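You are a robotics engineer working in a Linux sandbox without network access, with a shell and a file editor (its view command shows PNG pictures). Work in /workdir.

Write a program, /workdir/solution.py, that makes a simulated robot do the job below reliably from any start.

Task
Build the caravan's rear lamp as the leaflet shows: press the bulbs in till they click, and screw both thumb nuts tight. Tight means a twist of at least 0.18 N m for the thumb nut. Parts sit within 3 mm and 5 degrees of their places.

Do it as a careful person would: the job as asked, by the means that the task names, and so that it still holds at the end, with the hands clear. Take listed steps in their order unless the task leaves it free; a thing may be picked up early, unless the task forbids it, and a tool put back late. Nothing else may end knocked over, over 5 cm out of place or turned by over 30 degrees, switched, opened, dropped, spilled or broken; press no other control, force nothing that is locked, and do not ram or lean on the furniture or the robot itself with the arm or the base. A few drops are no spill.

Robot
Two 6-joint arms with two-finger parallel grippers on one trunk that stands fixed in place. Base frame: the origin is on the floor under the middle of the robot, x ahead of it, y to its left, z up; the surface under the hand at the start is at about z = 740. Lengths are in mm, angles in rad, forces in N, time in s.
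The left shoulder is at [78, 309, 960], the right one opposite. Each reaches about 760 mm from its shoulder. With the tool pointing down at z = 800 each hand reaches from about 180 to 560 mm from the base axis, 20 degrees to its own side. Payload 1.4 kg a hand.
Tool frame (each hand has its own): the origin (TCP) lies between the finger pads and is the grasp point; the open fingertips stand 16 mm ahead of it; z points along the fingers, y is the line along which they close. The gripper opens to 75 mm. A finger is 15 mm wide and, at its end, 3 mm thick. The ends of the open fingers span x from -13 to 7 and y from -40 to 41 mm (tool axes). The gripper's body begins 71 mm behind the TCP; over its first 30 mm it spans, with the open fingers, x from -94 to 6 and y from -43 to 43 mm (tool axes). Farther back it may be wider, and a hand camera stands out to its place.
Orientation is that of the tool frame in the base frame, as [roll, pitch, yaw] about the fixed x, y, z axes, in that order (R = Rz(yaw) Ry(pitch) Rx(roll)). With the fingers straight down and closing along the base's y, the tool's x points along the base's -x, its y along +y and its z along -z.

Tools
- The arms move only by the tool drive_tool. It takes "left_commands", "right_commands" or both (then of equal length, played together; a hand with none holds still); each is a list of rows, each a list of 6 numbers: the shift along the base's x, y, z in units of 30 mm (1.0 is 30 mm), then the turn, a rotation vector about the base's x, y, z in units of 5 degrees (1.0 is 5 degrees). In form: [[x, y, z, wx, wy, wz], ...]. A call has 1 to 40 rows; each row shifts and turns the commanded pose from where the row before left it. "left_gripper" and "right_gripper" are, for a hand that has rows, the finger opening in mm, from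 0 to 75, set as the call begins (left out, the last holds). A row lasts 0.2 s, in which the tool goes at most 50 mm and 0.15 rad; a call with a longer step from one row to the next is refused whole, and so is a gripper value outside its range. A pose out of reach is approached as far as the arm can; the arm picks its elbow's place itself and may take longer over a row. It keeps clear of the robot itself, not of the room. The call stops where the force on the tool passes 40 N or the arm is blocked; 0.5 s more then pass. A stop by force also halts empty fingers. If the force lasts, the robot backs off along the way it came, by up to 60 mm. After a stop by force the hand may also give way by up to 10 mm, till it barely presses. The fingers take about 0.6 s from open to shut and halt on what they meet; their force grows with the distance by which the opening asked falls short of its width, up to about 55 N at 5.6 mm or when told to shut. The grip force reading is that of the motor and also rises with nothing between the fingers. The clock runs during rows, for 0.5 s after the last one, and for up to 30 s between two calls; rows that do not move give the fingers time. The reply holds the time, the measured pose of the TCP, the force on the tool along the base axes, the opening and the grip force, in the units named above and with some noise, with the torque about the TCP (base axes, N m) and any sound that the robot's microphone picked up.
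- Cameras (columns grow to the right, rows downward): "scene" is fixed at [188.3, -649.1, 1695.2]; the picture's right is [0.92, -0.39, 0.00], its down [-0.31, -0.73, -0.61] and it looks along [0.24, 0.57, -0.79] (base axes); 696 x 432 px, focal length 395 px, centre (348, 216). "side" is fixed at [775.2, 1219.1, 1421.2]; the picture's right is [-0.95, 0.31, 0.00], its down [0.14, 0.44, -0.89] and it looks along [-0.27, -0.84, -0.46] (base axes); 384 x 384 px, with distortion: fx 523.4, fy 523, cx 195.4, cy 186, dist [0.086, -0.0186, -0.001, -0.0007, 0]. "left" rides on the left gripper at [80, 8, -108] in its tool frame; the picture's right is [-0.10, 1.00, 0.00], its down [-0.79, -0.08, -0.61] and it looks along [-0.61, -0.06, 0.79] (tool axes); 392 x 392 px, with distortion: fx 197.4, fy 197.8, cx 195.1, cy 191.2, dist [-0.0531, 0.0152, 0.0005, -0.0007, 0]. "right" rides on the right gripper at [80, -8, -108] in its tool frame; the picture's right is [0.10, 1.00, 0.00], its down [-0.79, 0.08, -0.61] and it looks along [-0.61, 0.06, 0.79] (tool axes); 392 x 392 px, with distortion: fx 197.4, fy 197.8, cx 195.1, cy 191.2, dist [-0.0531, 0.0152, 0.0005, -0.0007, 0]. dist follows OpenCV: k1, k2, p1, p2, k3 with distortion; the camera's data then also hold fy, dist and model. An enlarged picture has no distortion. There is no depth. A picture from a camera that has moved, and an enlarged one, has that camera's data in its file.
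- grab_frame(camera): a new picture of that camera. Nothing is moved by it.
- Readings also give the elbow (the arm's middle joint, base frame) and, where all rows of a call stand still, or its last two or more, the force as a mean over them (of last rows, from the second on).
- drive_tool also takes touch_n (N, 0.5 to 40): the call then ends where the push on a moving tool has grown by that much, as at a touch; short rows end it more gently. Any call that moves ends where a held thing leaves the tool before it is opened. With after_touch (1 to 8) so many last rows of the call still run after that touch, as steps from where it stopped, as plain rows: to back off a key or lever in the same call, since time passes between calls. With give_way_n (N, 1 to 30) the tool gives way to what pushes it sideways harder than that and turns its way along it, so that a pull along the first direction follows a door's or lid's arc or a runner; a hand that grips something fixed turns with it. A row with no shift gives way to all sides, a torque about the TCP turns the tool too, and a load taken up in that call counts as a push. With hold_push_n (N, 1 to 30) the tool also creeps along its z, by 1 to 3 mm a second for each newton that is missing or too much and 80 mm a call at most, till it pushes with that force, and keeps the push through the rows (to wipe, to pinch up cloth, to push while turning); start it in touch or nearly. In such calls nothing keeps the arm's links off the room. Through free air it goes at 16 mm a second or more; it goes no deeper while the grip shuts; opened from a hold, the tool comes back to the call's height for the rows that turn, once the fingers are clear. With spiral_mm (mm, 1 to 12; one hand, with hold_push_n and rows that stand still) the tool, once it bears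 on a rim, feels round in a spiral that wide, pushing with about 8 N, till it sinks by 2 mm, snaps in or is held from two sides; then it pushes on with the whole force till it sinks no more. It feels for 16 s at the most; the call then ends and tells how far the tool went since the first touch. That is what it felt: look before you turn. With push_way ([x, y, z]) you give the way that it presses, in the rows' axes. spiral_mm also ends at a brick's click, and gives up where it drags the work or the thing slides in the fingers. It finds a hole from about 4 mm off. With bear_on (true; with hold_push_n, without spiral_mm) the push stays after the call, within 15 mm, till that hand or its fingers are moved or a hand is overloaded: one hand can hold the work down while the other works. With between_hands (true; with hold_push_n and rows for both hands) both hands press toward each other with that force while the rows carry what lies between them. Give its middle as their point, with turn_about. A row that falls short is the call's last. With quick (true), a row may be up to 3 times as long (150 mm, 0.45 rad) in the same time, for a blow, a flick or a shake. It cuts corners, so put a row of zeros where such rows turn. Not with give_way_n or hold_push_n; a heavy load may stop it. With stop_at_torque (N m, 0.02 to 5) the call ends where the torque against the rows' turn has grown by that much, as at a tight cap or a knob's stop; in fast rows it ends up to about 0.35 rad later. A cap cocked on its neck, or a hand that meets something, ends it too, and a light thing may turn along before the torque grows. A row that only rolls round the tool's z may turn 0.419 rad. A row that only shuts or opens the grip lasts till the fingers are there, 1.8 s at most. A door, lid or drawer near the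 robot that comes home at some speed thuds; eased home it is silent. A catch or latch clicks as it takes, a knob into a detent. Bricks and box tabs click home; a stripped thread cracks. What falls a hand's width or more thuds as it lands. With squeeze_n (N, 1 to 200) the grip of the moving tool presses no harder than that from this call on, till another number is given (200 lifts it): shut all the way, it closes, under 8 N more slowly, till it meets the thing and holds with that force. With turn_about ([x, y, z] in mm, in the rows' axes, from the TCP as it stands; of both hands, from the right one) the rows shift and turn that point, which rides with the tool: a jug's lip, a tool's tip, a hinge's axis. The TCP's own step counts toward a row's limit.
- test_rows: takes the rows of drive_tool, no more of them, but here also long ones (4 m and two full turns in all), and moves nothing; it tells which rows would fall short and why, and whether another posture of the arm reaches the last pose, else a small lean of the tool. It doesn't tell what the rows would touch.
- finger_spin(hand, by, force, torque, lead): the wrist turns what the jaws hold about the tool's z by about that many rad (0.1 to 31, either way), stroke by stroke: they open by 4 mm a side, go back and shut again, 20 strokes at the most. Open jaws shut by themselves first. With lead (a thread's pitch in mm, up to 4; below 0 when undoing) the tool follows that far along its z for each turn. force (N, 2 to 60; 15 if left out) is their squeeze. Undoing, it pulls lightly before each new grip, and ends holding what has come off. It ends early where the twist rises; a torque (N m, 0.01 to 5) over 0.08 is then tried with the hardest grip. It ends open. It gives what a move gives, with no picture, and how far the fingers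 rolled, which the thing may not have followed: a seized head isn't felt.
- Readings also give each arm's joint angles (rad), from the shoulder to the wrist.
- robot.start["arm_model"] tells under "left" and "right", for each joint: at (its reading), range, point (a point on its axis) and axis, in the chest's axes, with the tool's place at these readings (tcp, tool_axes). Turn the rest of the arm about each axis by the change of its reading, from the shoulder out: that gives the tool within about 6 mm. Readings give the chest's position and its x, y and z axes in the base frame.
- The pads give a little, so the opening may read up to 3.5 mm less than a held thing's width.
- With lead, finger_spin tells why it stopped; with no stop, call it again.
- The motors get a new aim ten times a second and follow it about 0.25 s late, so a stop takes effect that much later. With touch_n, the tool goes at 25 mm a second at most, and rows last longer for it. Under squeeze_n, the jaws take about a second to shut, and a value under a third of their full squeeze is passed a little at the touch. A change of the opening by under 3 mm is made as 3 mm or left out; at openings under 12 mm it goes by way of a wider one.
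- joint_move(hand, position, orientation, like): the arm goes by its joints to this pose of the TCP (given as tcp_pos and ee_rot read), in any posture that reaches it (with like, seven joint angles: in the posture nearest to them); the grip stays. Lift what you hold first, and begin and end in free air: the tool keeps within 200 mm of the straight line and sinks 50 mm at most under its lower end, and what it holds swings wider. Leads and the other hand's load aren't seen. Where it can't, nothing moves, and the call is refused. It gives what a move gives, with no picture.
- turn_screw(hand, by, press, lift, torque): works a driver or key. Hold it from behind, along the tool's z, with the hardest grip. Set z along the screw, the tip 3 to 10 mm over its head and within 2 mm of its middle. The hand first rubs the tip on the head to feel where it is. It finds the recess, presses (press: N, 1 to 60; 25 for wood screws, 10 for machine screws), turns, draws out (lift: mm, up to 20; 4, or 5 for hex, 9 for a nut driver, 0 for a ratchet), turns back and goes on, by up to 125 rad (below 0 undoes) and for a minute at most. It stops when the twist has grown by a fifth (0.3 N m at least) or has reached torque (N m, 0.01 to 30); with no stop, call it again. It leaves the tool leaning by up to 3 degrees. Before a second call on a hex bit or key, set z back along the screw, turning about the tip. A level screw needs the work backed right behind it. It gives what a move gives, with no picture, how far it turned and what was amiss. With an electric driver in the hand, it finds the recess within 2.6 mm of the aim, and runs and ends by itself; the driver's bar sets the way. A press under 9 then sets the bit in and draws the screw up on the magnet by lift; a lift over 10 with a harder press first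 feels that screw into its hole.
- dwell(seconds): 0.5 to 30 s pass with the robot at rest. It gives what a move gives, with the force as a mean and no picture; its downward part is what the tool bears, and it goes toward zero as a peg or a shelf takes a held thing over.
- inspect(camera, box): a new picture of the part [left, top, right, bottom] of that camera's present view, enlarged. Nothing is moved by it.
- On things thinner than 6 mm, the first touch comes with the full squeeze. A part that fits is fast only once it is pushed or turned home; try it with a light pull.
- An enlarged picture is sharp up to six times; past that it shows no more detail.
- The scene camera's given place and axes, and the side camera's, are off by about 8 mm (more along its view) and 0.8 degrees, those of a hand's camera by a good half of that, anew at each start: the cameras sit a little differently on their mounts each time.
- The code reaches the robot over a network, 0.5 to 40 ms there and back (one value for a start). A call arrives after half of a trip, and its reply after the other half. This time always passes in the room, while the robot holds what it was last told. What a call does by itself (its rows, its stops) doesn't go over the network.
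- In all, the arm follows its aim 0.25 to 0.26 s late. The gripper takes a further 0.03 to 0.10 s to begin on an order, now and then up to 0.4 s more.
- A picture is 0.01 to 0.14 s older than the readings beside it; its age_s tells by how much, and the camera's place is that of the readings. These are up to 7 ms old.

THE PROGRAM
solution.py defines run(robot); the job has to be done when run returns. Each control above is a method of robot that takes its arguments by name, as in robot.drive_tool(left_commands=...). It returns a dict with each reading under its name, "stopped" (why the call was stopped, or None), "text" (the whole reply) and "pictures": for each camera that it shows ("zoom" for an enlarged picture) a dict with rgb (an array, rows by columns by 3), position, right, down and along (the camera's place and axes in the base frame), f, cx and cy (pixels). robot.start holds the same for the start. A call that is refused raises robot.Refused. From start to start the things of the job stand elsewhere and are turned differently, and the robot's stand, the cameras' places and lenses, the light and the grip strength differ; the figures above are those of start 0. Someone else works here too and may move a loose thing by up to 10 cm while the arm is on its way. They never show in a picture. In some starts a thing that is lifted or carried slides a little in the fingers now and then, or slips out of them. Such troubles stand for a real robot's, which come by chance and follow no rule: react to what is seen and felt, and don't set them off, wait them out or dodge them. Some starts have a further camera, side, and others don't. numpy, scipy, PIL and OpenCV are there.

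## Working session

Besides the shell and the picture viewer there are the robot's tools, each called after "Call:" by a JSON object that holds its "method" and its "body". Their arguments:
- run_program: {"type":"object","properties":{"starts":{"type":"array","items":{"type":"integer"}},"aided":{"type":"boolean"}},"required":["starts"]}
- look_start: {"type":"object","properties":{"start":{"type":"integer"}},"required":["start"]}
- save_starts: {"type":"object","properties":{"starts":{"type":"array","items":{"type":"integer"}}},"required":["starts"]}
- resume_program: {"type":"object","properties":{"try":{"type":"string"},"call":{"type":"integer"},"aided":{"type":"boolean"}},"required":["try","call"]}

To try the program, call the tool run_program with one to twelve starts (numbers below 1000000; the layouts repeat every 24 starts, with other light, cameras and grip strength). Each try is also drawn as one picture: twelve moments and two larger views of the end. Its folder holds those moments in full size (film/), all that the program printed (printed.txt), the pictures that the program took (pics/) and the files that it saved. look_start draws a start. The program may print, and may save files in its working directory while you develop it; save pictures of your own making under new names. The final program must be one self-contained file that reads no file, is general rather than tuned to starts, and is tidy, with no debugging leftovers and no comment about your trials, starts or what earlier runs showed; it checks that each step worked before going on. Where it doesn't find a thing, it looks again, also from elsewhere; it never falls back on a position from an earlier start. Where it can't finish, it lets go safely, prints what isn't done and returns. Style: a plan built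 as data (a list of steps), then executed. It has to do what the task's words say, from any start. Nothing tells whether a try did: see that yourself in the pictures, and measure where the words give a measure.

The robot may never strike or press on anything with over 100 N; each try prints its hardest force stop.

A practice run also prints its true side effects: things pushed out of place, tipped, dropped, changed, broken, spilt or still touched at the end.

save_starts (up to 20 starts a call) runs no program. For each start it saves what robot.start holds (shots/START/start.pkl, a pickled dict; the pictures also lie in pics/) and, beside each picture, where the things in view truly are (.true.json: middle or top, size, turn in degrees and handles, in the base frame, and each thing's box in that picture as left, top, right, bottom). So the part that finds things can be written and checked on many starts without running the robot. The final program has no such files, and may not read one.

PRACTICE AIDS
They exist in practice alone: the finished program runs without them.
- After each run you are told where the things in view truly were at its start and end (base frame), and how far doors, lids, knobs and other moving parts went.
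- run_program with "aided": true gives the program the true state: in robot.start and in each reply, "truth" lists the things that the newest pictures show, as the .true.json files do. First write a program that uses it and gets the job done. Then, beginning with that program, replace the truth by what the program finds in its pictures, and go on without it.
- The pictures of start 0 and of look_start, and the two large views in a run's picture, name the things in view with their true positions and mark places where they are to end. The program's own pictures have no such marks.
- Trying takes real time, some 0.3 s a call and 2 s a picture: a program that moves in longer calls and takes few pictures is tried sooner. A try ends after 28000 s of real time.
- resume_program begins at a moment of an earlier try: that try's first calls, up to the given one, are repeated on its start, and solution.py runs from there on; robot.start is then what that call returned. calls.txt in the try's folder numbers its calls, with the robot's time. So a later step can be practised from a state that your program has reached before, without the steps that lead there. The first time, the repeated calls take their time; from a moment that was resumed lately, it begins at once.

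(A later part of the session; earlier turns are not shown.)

View /workdir/runs/002_start0/pics/001_zoom.png

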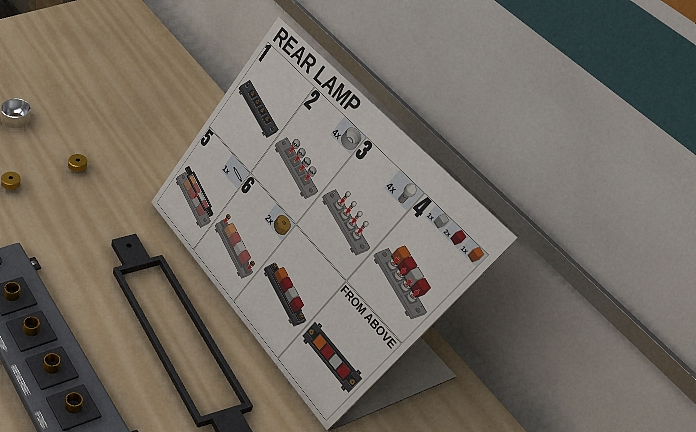

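View /workdir/runs/002_start0/pics/002_zoom.png

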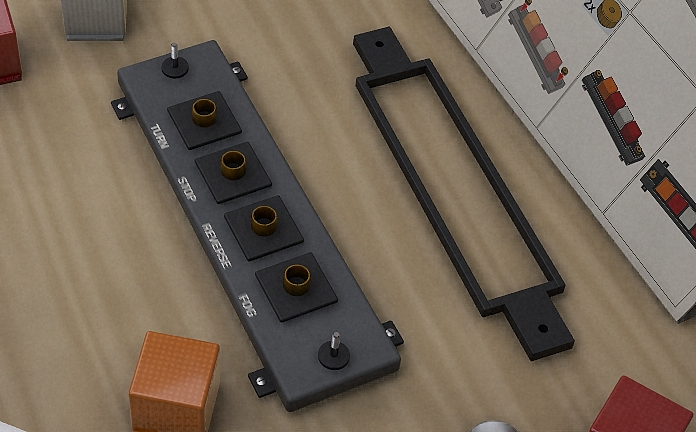

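View /workdir/runs/002_start0/pics/003_zoom.png

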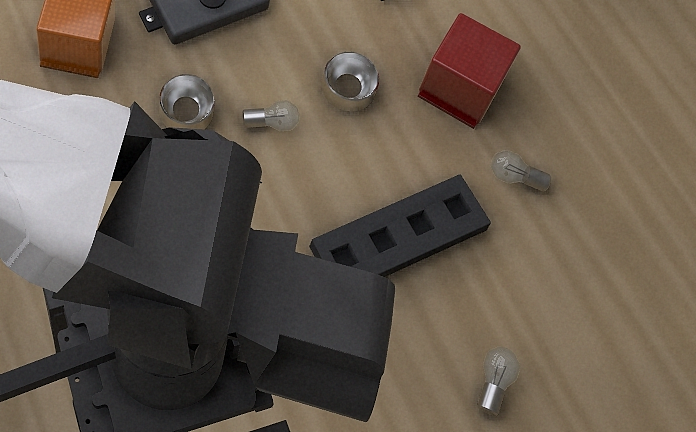

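View /workdir/runs/002_start0/film.png

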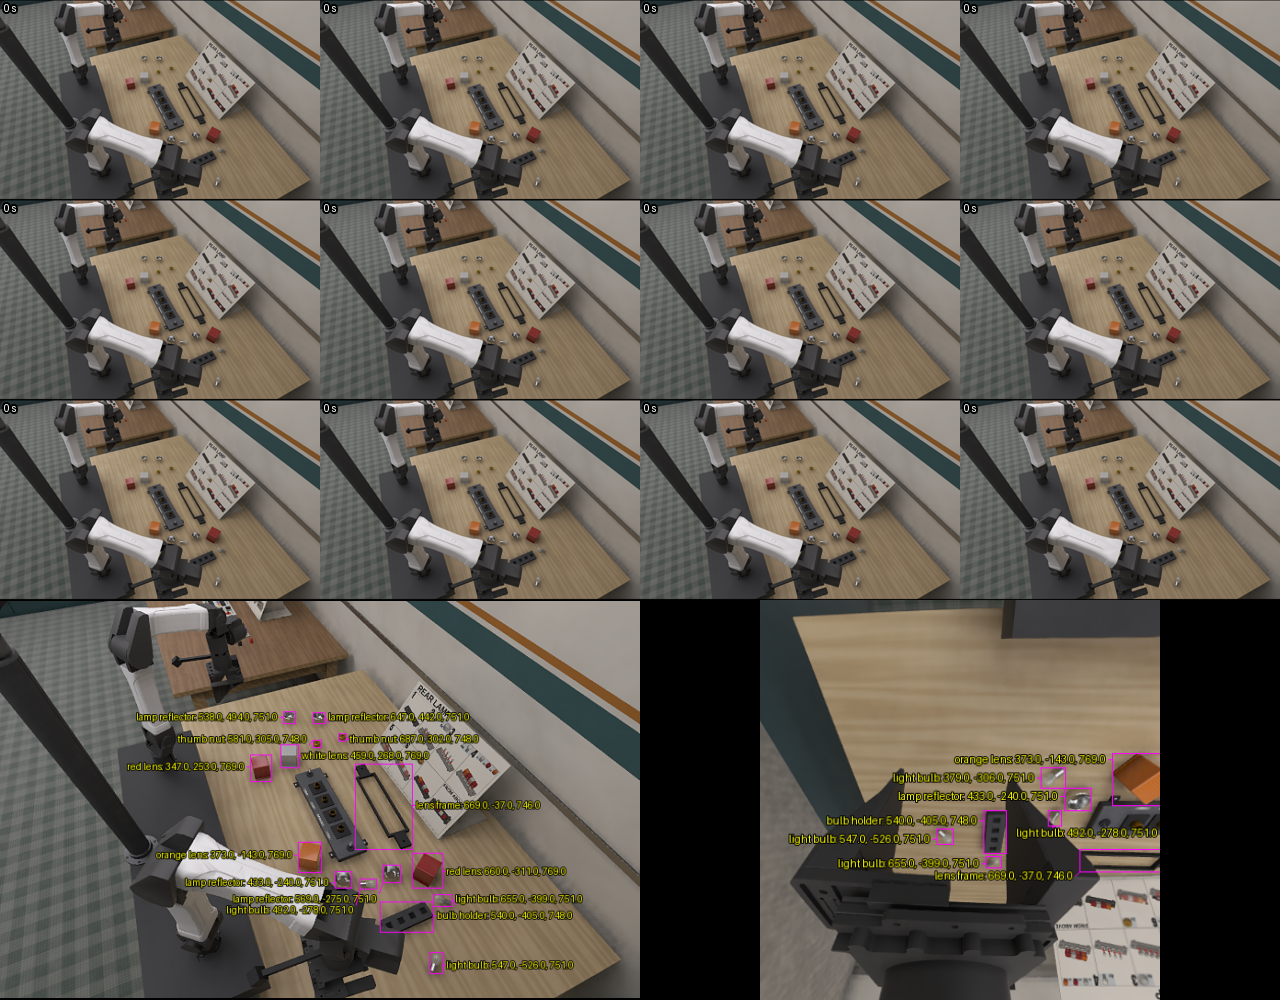

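```bash
cd /workdir; cat > /tmp/m.py <<'E'
import pickle,numpy as np,json
from PIL import Image
ims=[]
for s in range(12):
    d=pickle.load(open(f'shots/{s}/start.pkl','rb'))
    ims.append(d['pictures']['scene']['rgb'])
    p=d['pictures']['scene']
    print(s,list(d['pictures']),p['position'],p['along'],p['f'],p.get('dist'),d['left_tcp_pos'],d['right_tcp_pos'],d['chest position'], d['chest axes'][0])
    t=json.load(open(f'shots/{s}/pics/000_scene.true.json'))['things']
    print('   ',[(x['name'],x['centre'],x['yaw']) for x in t])
for k in range(2):
    Image.fromarray(np.vstack([np.hstack(ims[6*k+2*i:6*k+2*i+2]) for i in range(3)])).save(f'/tmp/m{k}.png')
E
python3 /tmp/m.py
cat > solution.py <<'E'
def run(robot):
    for b in ([440,85,500,145],[465,110,545,190],[440,195,505,260],[410,130,480,200],[425,150,495,225],[330,190,390,245],[345,230,405,290],[315,175,365,215],[380,170,430,215],[410,235,455,275],[385,280,440,320],[265,150,330,200],[330,135,385,170],[440,270,500,340]):
        r=robot.inspect(camera="scene", box=b)
E
```

```text
0 ['scene', 'right', 'left', 'side'] [ 188.3 -649.1 1695.2] [ 0.2397  0.5655 -0.7892] 394.9 None [276.6, 442.2, 974.3] [247.3, -481.6, 974.4] [0.0, -0.1, 960.0] [1.0, 0.0004, 0.0]
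    [('lamp reflector', [647.0, 442.0, 751.0], -9.0), ('orange lens', [373.0, -143.0, 769.0], -35.0), ('lamp reflector', [538.0, 494.0, 751.0], -49.0), ('red lens', [347.0, 253.0, 769.0], 174.0), ('lamp reflector', [433.0, -240.0, 751.0], 173.0), ('white lens', [459.0, 268.0, 769.0], 157.0), ('lamp reflector', [569.0, -275.0, 751.0], -87.0), ('red lens', [660.0, -311.0, 769.0], -58.0), ('lens frame', [669.0, -37.0, 746.0], -94.0), ('light bulb', [655.0, -399.0, 751.0], -30.0), ('light bulb', [547.0, -526.0, 751.0], -63.0), ('light bulb', [492.0, -278.0, 751.0], -134.0), ('light bulb', [379.0, -306.0, 751.0], -179.0), ('thumb nut', [581.0, 305.0, 748.0], -55.0), ('thumb nut', [687.0, 302.0, 748.0], 67.0), ('bulb holder', [540.0, -405.0, 748.0], -90.0)]
1 ['scene', 'right', 'left', 'side'] [ 841.5  532.6 1677.2] [-0.3159 -0.4074 -0.8569] 493.1 None [332.8, 212.7, 976.2] [286.2, -428.2, 973.6] [0.1, 0.0, 960.1] [1.0, 0.0, 0.0]
    [('lamp reflector', [673.0, 331.0, 751.0], 49.0), ('orange lens', [394.0, 60.0, 769.0], -69.0), ('lamp reflector', [441.0, 567.0, 751.0], 98.0), ('red lens', [649.0, 448.0, 769.0], 105.0), ('lamp reflector', [683.0, -3.0, 751.0], -8.0), ('white lens', [518.0, 444.0, 769.0], 7.0), ('lamp reflector', [291.0, 30.0, 751.0], -52.0), ('red lens', [301.0, -263.0, 769.0], -1.0), ('lens frame', [587.0, 100.0, 746.0], 90.0), ('light bulb', [717.0, -248.0, 751.0], 77.0), ('light bulb', [454.0, -221.0, 751.0], -117.0), ('light bulb', [528.0, -126.0, 751.0], -64.0), ('light bulb', [410.0, -145.0, 751.0], -89.0), ('thumb nut', [361.0, 232.0, 748.0], -62.0), ('thumb nut', [388.0, 462.0, 748.0], -12.0), ('bulb holder', [540.0, -305.0, 748.0], -90.0)]
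2 ['scene', 'right', 'left', 'side'] [ 261.1  963.6 1426.7] [ 0.1283 -0.7771 -0.6161] 421.6 None [335.5, 207.0, 976.2] [283.3, -434.1, 974.1] [-0.1, -0.0, 960.1] [1.0, 0.0, 0.0]
    [('lamp reflector', [335.0, 557.0, 751.0], -45.0), ('orange lens', [713.0, -235.0, 769.0], 173.0), ('lamp reflector', [599.0, 497.0, 751.0], 156.0), ('red lens', [473.0, 419.0, 769.0], -88.0), ('lamp reflector', [650.0, -83.0, 751.0], 157.0), ('white lens', [309.0, 354.0, 769.0], 154.0), ('lamp reflector', [337.0, -303.0, 751.0], -170.0), ('red lens', [341.0, 71.0, 769.0], -135.0), ('lens frame', [659.0, 256.0, 746.0], -95.0), ('light bulb', [557.0, -383.0, 751.0], 170.0), ('light bulb', [559.0, -72.0, 751.0], -69.0), ('light bulb', [634.0, 1.0, 751.0], -25.0), ('light bulb', [457.0, -77.0, 751.0], -165.0), ('thumb nut', [403.0, 526.0, 748.0], -140.0), ('thumb nut', [502.0, 520.0, 748.0], 65.0), ('bulb holder', [540.0, -255.0, 748.0], -90.0)]
3 ['scene', 'right', 'left', 'side'] [ 282.8  617.4 1650. ] [ 0.1822 -0.6064 -0.774 ] 454.0 None [273.5, 446.5, 973.6] [252.1, -481.2, 974.8] [-0.0, 0.0, 960.2] [1.0, 0.0, 0.0]
    [('lamp reflector', [538.0, 312.0, 751.0], 69.0), ('orange lens', [451.0, -300.0, 769.0], 107.0), ('lamp reflector', [262.0, 260.0, 751.0], 43.0), ('red lens', [715.0, 260.0, 769.0], -4.0), ('lamp reflector', [616.0, -261.0, 751.0], 29.0), ('white lens', [491.0, 217.0, 769.0], -99.0), ('lamp reflector', [596.0, -372.0, 751.0], 83.0), ('red lens', [352.0, -455.0, 769.0], 53.0), ('lens frame', [621.0, -20.0, 746.0], 83.0), ('light bulb', [347.0, -97.0, 751.0], 146.0), ('light bulb', [337.0, -282.0, 751.0], 107.0), ('light bulb', [681.0, -440.0, 751.0], 10.0), ('light bulb', [545.0, -304.0, 751.0], -87.0), ('thumb nut', [748.0, 370.0, 748.0], 125.0), ('thumb nut', [572.0, 374.0,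 748.0], -13.0), ('bulb holder', [540.0, -455.0, 748.0], -90.0)]
4 ['scene', 'right', 'left', 'side'] [1.8000e+00 1.2862e+03 2.0840e+03] [ 0.301  -0.6699 -0.6787] 593.5 None [299.7, 399.3, 974.7] [210.6, -514.8, 974.6] [0.1, 0.1, 960.1] [1.0, 0.0004, 0.0]
    [('lamp reflector', [699.0, 459.0, 751.0], 95.0), ('orange lens', [494.0, -341.0, 769.0], 179.0), ('lamp reflector', [409.0, 476.0, 751.0], -35.0), ('red lens', [366.0, 151.0, 769.0], -26.0), ('lamp reflector', [334.0, -92.0, 751.0], 67.0), ('white lens', [566.0, 257.0, 769.0], -157.0), ('lamp reflector', [340.0, -435.0, 751.0], 7.0), ('red lens', [688.0, -345.0, 769.0], -5.0), ('lens frame', [601.0, -23.0, 746.0], 92.0), ('light bulb', [630.0, -523.0, 751.0], -168.0), ('light bulb', [472.0, -526.0, 751.0], 25.0), ('light bulb', [696.0, -436.0, 751.0], -32.0), ('light bulb', [405.0, -452.0, 751.0], 170.0), ('thumb nut', [654.0, 210.0, 748.0], -148.0), ('thumb nut', [451.0, 314.0, 748.0], 57.0), ('bulb holder', [540.0, -455.0, 748.0], -90.0)]
5 ['scene', 'right', 'left', 'side'] [ 855.8 -430.8 1610.6] [-0.4068  0.4558 -0.7917] 479.5 None [339.1, 198.2, 976.2] [309.4, -125.8, 1000.8] [0.1, -0.2, 960.2] [1.0, 0.0004, 0.0]
    [('lamp reflector', [615.0, 393.0, 751.0], -21.0), ('orange lens', [278.0, -39.0, 769.0], -84.0), ('lamp reflector', [324.0, 479.0, 751.0], -86.0), ('red lens', [516.0, 428.0, 769.0], -179.0), ('lamp reflector', [371.0, 152.0, 751.0], -32.0), ('white lens', [627.0, 590.0, 769.0], 88.0), ('lamp reflector', [318.0, -297.0, 751.0], -28.0), ('red lens', [399.0, -72.0, 769.0], -46.0), ('lens frame', [617.0, 161.0, 746.0], -90.0), ('light bulb', [378.0, -214.0, 751.0], -97.0), ('light bulb', [538.0, -110.0, 751.0], 95.0), ('light bulb', [500.0, -347.0, 751.0], -44.0), ('light bulb', [601.0, -162.0, 751.0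], -146.0), ('thumb nut', [379.0, 380.0, 748.0], 164.0), ('thumb nut', [390.0, 274.0, 748.0], -42.0), ('bulb holder', [540.0, -255.0, 748.0], -90.0)]
6 ['scene', 'right', 'left', 'side'] [ 878.8  774.9 1530.8] [-0.4105 -0.5508 -0.7267] 407.8 None [267.0, 456.5, 1025.1] [259.6, -469.3, 974.9] [0.0, -0.0, 959.9] [1.0, 0.0004, 0.0]
    [('lamp reflector', [358.0, 183.0, 751.0], 26.0), ('orange lens', [367.0, -260.0, 769.0], -21.0), ('lamp reflector', [689.0, 555.0, 751.0], -45.0), ('red lens', [365.0, 285.0, 769.0], 13.0), ('lamp reflector', [606.0, -224.0, 751.0], 107.0), ('white lens', [300.0, 581.0, 769.0], 145.0), ('lamp reflector', [663.0, -381.0, 751.0], 57.0), ('red lens', [558.0, -129.0, 769.0], -179.0), ('lens frame', [664.0, 70.0, 746.0], -93.0), ('light bulb', [326.0, -25.0, 751.0], 22.0), ('light bulb', [420.0, -405.0, 751.0], 174.0), ('light bulb', [472.0, -238.0, 751.0], -75.0), ('light bulb', [676.0, -225.0, 751.0], 73.0), ('thumb nut', [479.0, 456.0, 748.0], -105.0), ('thumb nut', [648.0, 458.0, 748.0], -131.0), ('bulb holder', [540.0, -305.0, 748.0], -90.0)]
7 ['scene', 'right', 'left', 'side'] [ 692.6  729.2 1436.2] [-0.2851 -0.7037 -0.6508] 452.1 None [264.5, 72.3, 1015.3] [225.4, -504.6, 975.3] [0.1, 0.1, 960.0] [1.0, 0.0, 0.0]
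    [('lamp reflector', [547.0, 208.0, 751.0], 118.0), ('orange lens', [318.0, -190.0, 769.0], -166.0), ('lamp reflector', [316.0, 39.0, 751.0], 140.0), ('red lens', [462.0, 289.0, 769.0], -12.0), ('lamp reflector', [350.0, -437.0, 751.0], -57.0), ('white lens', [269.0, 177.0, 769.0], -35.0), ('lamp reflector', [436.0, -320.0, 751.0], 90.0), ('red lens', [605.0, -571.0, 769.0], -86.0), ('lens frame', [632.0, -49.0, 746.0], -84.0), ('light bulb', [625.0, -382.0, 751.0], -15.0), ('light bulb', [577.0, -271.0, 751.0], 61.0), ('light bulb', [728.0, -309.0, 751.0], 62.0), ('light bulb', [679.0, -446.0, 751.0], 46.0), ('thumb nut', [513.0, 398.0, 748.0], 97.0), ('thumb nut', [698.0, 257.0, 748.0], -36.0), ('bulb holder', [540.0, -455.0, 748.0], -90.0)]
8 ['scene', 'right', 'left', 'side'] [ 112.9 -413.1 1756.9] [ 0.3683  0.3746 -0.8509] 475.5 None [274.3, 445.7, 975.1] [251.3, -477.6, 974.8] [0.1, -0.1, 960.1] [1.0, 0.0004, 0.0]
    [('lamp reflector', [503.0, 403.0, 751.0], -97.0), ('orange lens', [356.0, -181.0, 769.0], 59.0), ('lamp reflector', [442.0, 300.0, 751.0], -1.0), ('red lens', [580.0, 379.0, 769.0], -8.0), ('lamp reflector', [720.0, -171.0, 751.0], 30.0), ('white lens', [322.0, 283.0, 769.0], 159.0), ('lamp reflector', [478.0, -445.0, 751.0], -7.0), ('red lens', [322.0, -297.0, 769.0], -15.0), ('lens frame', [652.0, 101.0, 746.0], -93.0), ('light bulb', [583.0, -468.0, 751.0], -72.0), ('light bulb', [615.0, -257.0, 751.0], 76.0), ('light bulb', [689.0, -268.0, 751.0], -59.0), ('light bulb', [545.0, -165.0, 751.0], 108.0), ('thumb nut', [455.0, 568.0, 748.0], -90.0), ('thumb nut', [566.0, 244.0, 748.0], -180.0), ('bulb holder', [540.0, -355.0, 748.0], -90.0)]
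9 ['scene', 'right', 'left', 'side'] [ 770.1 -595.3 1695.6] [-0.2787  0.475  -0.8347] 368.2 None [293.2, 163.2, 976.4] [281.7, -434.8, 973.6] [-0.2, -0.1, 960.0] [1.0, 0.0004, 0.0]
    [('lamp reflector', [624.0, 456.0, 751.0], 50.0), ('orange lens', [407.0, -455.0, 769.0], -109.0), ('lamp reflector', [350.0, 231.0, 751.0], -147.0), ('red lens', [420.0, 421.0, 769.0], 147.0), ('lamp reflector', [388.0, 10.0, 751.0], 175.0), ('white lens', [683.0, 319.0, 769.0], 164.0), ('lamp reflector', [314.0, -105.0, 751.0], -83.0), ('red lens', [529.0, -323.0, 769.0], 167.0), ('lens frame', [625.0, 61.0, 746.0], -89.0), ('light bulb', [639.0, -231.0, 751.0], -77.0), ('light bulb', [783.0, -395.0, 751.0], -59.0), ('light bulb', [457.0, -254.0, 751.0], -69.0), ('light bulb', [351.0, -174.0, 751.0], -146.0), ('thumb nut', [375.0, 127.0, 748.0], 54.0), ('thumb nut', [698.0, 417.0, 748.0], 62.0), ('bulb holder', [540.0, -405.0, 748.0], -90.0)]
10 ['scene', 'right', 'left', 'side'] [ 177.7 -686.8 1706.5] [ 0.2162  0.5114 -0.8317] 366.8 None [307.5, 379.9, 971.7] [343.8, -290.3, 976.5] [0.1, 0.1, 959.9] [1.0, 0.0, 0.0]
    [('lamp reflector', [429.0, 377.0, 751.0], 151.0), ('orange lens', [289.0, -100.0, 769.0], -1.0), ('lamp reflector', [396.0, 186.0, 751.0], -36.0), ('red lens', [371.0, 8.0, 769.0], -125.0), ('lamp reflector', [690.0, -352.0, 751.0], -58.0), ('white lens', [719.0, 401.0, 769.0], 40.0), ('lamp reflector', [361.0, -555.0, 751.0], 1.0), ('red lens', [461.0, -344.0, 769.0], -97.0), ('lens frame', [680.0, -78.0, 746.0], 80.0), ('light bulb', [332.0, -453.0, 751.0], -162.0), ('light bulb', [534.0, -275.0, 751.0], -21.0), ('light bulb', [274.0, -314.0, 751.0], -9.0), ('light bulb', [297.0, -218.0, 751.0], -147.0), ('thumb nut', [602.0, 213.0, 748.0], -65.0), ('thumb nut', [502.0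, 250.0, 748.0], 33.0), ('bulb holder', [540.0, -455.0, 748.0], -90.0)]
11 ['scene', 'right', 'left', 'side'] [-109.9  913.  1814.6] [ 0.405  -0.6309 -0.6618] 593.5 None [289.2, 419.8, 972.9] [228.4, -502.0, 975.2] [0.0, -0.2, 959.7] [1.0, 0.0, 0.0]
    [('lamp reflector', [344.0, 43.0, 751.0], -34.0), ('orange lens', [284.0, -373.0, 769.0], -163.0), ('lamp reflector', [568.0, 288.0, 751.0], 76.0), ('red lens', [532.0, 488.0, 769.0], 154.0), ('lamp reflector', [403.0, -429.0, 751.0], -171.0), ('white lens', [371.0, 292.0, 769.0], -30.0), ('lamp reflector', [732.0, -311.0, 751.0], 27.0), ('red lens', [534.0, -331.0, 769.0], 27.0), ('lens frame', [639.0, 48.0, 746.0], -89.0), ('light bulb', [732.0, -473.0, 751.0], 147.0), ('light bulb', [434.0, -319.0, 751.0], -140.0), ('light bulb', [566.0, -552.0, 751.0], -55.0), ('light bulb', [630.0, -385.0, 751.0], -37.0), ('thumb nut', [407.0, 156.0, 748.0], 159.0), ('thumb nut', [535.0, 383.0, 748.0], 89.0), ('bulb holder', [540.0, -455.0, 748.0], -90.0)]
```

Call:
{"method": "run_program", "body": {"starts": [0]}}

```text
start 0: the program ran to its end; ended at 1 s after 14 calls; force stops 0; side effects: none; picture: runs/003_start0/film.png
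truly, at the start (base frame, mm): lamp reflector middle [647.0, 442.0, 751.0], turned -9.0 degrees; orange lens middle [373.0, -143.0, 769.0], turned -35.0 degrees; lamp reflector middle [538.0, 494.0, 751.0], turned -49.0 degrees; red lens middle [347.0, 253.0, 769.0], turned 174.0 degrees; lamp reflector middle [433.0, -240.0, 751.0], turned 173.0 degrees; white lens middle [459.0, 268.0, 769.0], turned 157.0 degrees; lamp reflector middle [569.0, -275.0, 751.0], turned -87.0 degrees; red lens middle [660.0, -311.0, 769.0], turned -58.0 degrees; lens frame middle [669.0, -37.0, 746.0], turned -94.0 degrees; light bulb middle [655.0, -399.0, 751.0], turned -30.0 degrees; light bulb middle [547.0, -526.0, 751.0], turned -63.0 degrees; light bulb middle [492.0, -278.0, 751.0], turned -134.0 degrees; light bulb middle [379.0, -306.0, 751.0], turned -179.0 degrees; thumb nut middle [581.0, 305.0, 748.0], turned -55.0 degrees; thumb nut middle [687.0, 302.0, 748.0], turned 67.0 degrees; bulb holder middle [540.0, -405.0, 748.0], turned -90.0 degrees
truly, at the end (base frame, mm): lamp reflector middle [647.0, 442.0, 751.0], turned -9.0 degrees; orange lens middle [373.0, -143.0, 769.0], turned -35.0 degrees; lamp reflector middle [538.0, 494.0, 751.0], turned -49.0 degrees; red lens middle [347.0, 253.0, 769.0], turned 174.0 degrees; lamp reflector middle [433.0, -240.0, 751.0], turned 173.0 degrees; white lens middle [459.0, 268.0, 769.0], turned 157.0 degrees; lamp reflector middle [569.0, -275.0, 751.0], turned -87.0 degrees; red lens middle [660.0, -311.0, 769.0], turned -58.0 degrees; lens frame middle [669.0, -37.0, 746.0], turned -94.0 degrees; light bulb middle [655.0, -399.0, 751.0], turned -30.0 degrees; light bulb middle [547.0, -526.0, 751.0], turned -63.0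 degrees; light bulb middle [492.0, -278.0, 751.0], turned -134.0 degrees; light bulb middle [379.0, -306.0, 751.0], turned -179.0 degrees; thumb nut middle [581.0, 305.0, 748.0], turned -55.0 degrees; thumb nut middle [687.0, 302.0, 748.0], turned 67.0 degrees; bulb holder middle [540.0, -405.0, 748.0], turned -90.0 degrees
```

View /tmp/m0.png

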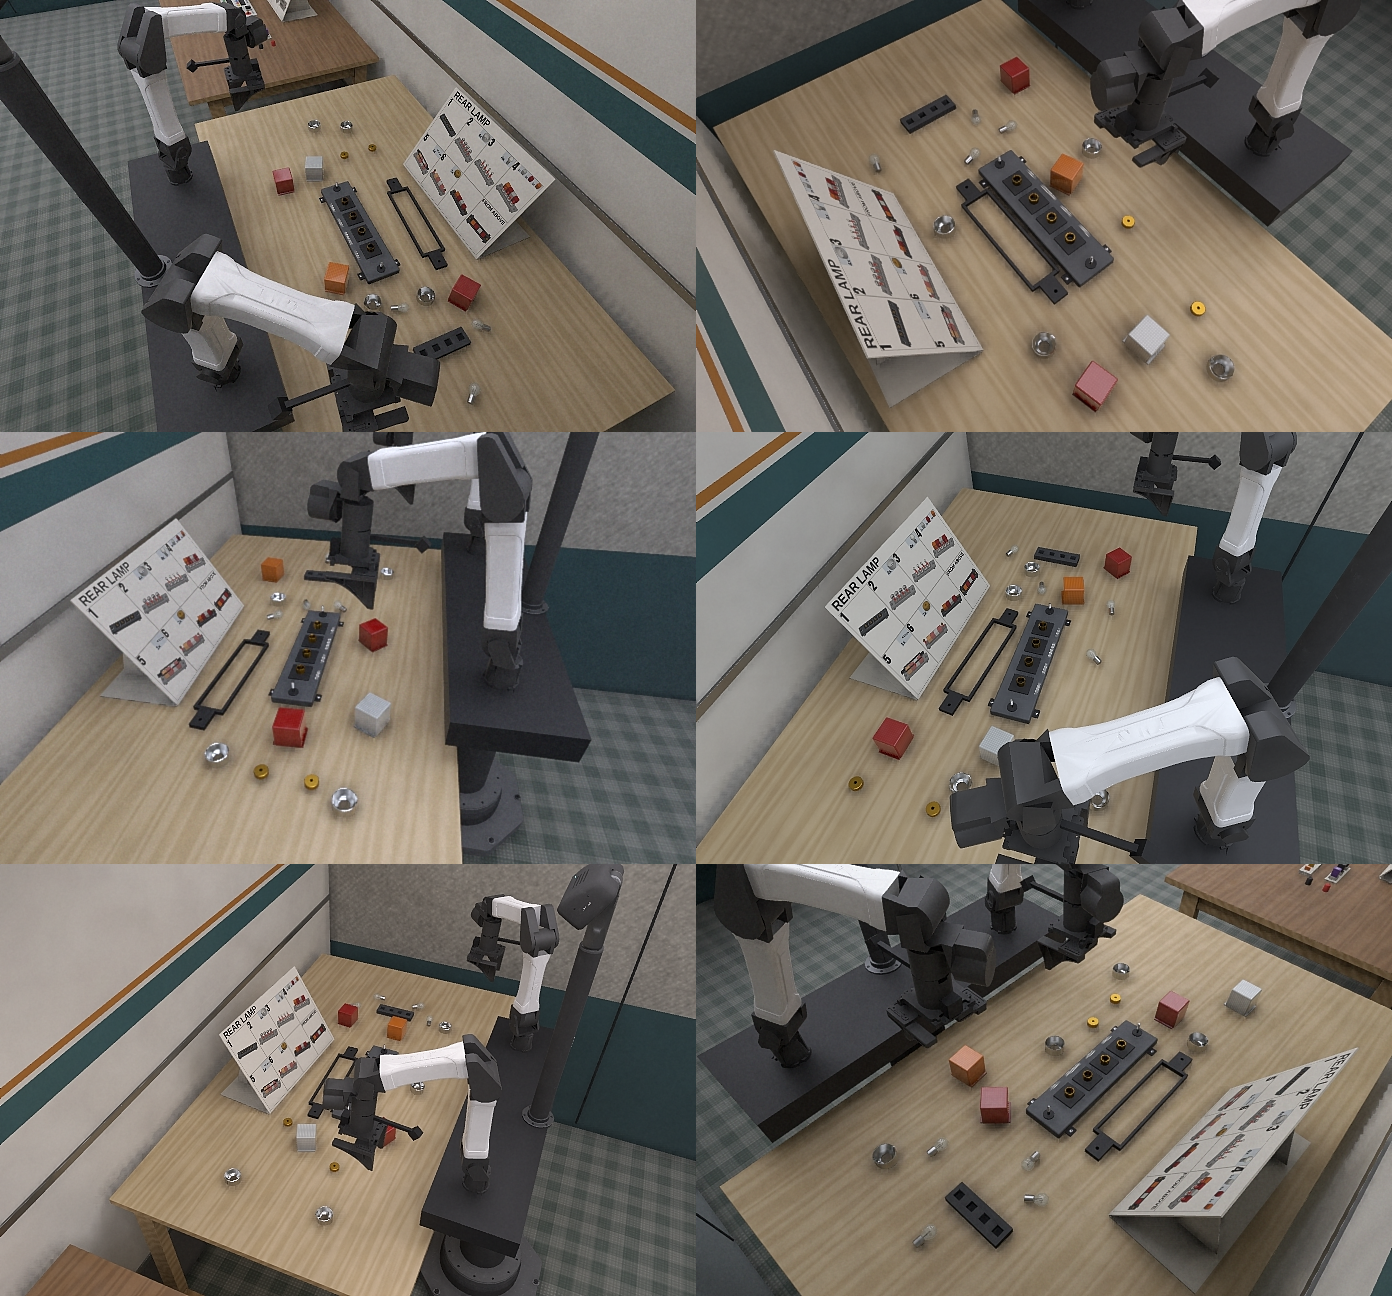

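View /tmp/m1.png

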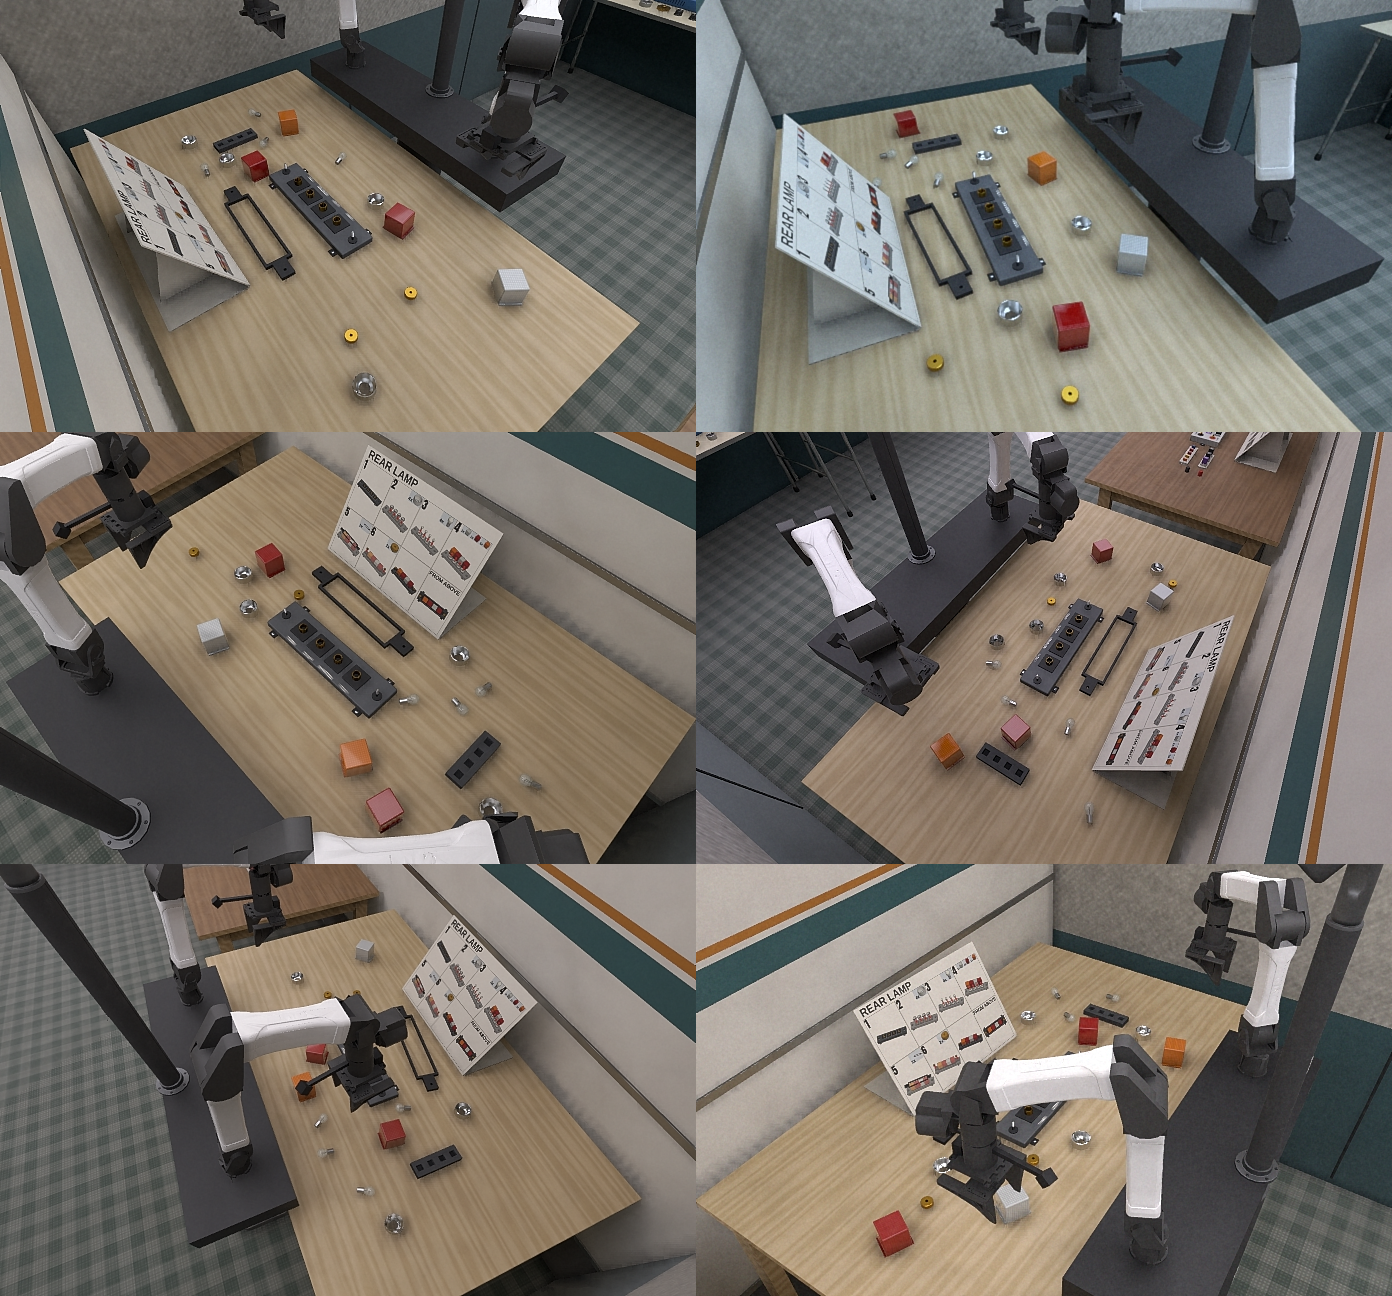

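```bash
cd /workdir; mkdir -p tools; cat > tools/mont.py <<'E'
import sys,numpy as np
from PIL import Image, ImageDraw
out=sys.argv[1]; cols=int(sys.argv[2]); sc=float(sys.argv[3]); fs=sys.argv[4:]
ims=[Image.open(f).convert('RGB') for f in fs]
ims=[i.resize((int(i.width*sc),int(i.height*sc)),Image.LANCZOS) for i in ims]
w=max(i.width for i in ims); h=max(i.height for i in ims)
rows=(len(ims)+cols-1)//cols
M=Image.new('RGB',(w*cols,h*rows))
for k,i in enumerate(ims):
    ImageDraw.Draw(i).text((2,2),fs[k].split('/')[-1],fill=(255,255,0))
    M.paste(i,(w*(k%cols),h*(k//cols)))
M.save(out)
E
P=runs/003_start0/pics; python3 tools/mont.py /tmp/a.png 2 1 $P/00[1-6]_zoom.png;  python3 tools/mont.py /tmp/b.png 2 1 $P/00[7-9]_zoom.png $P/01[0-3]_zoom.png; cat $P/001_zoom.json $P/002_zoom.json $P/009_zoom.json
```

```text
{"position": [188.3, -649.1, 1695.2], "right": [0.9207, -0.3903, 0.0], "down": [-0.308, -0.7266, -0.6142], "along": [0.2397, 0.5655, -0.7892], "f": 2843.2, "cx": -530.4, "cy": 943.2, "age_s": 0.065}{"position": [188.3, -649.1, 1695.2], "right": [0.9207, -0.3903, 0.0], "down": [-0.308, -0.7266, -0.6142], "along": [0.2397, 0.5655, -0.7892], "f": 2132.4, "cx": -499.8, "cy": 572.4, "age_s": 0.095}{"position": [188.3, -649.1, 1695.2], "right": [0.9207, -0.3903, 0.0], "down": [-0.308, -0.7266, -0.6142], "along": [0.2397, 0.5655, -0.7892], "f": 3790.9, "cx": -199.2, "cy": 441.6, "age_s": 0.088}
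```

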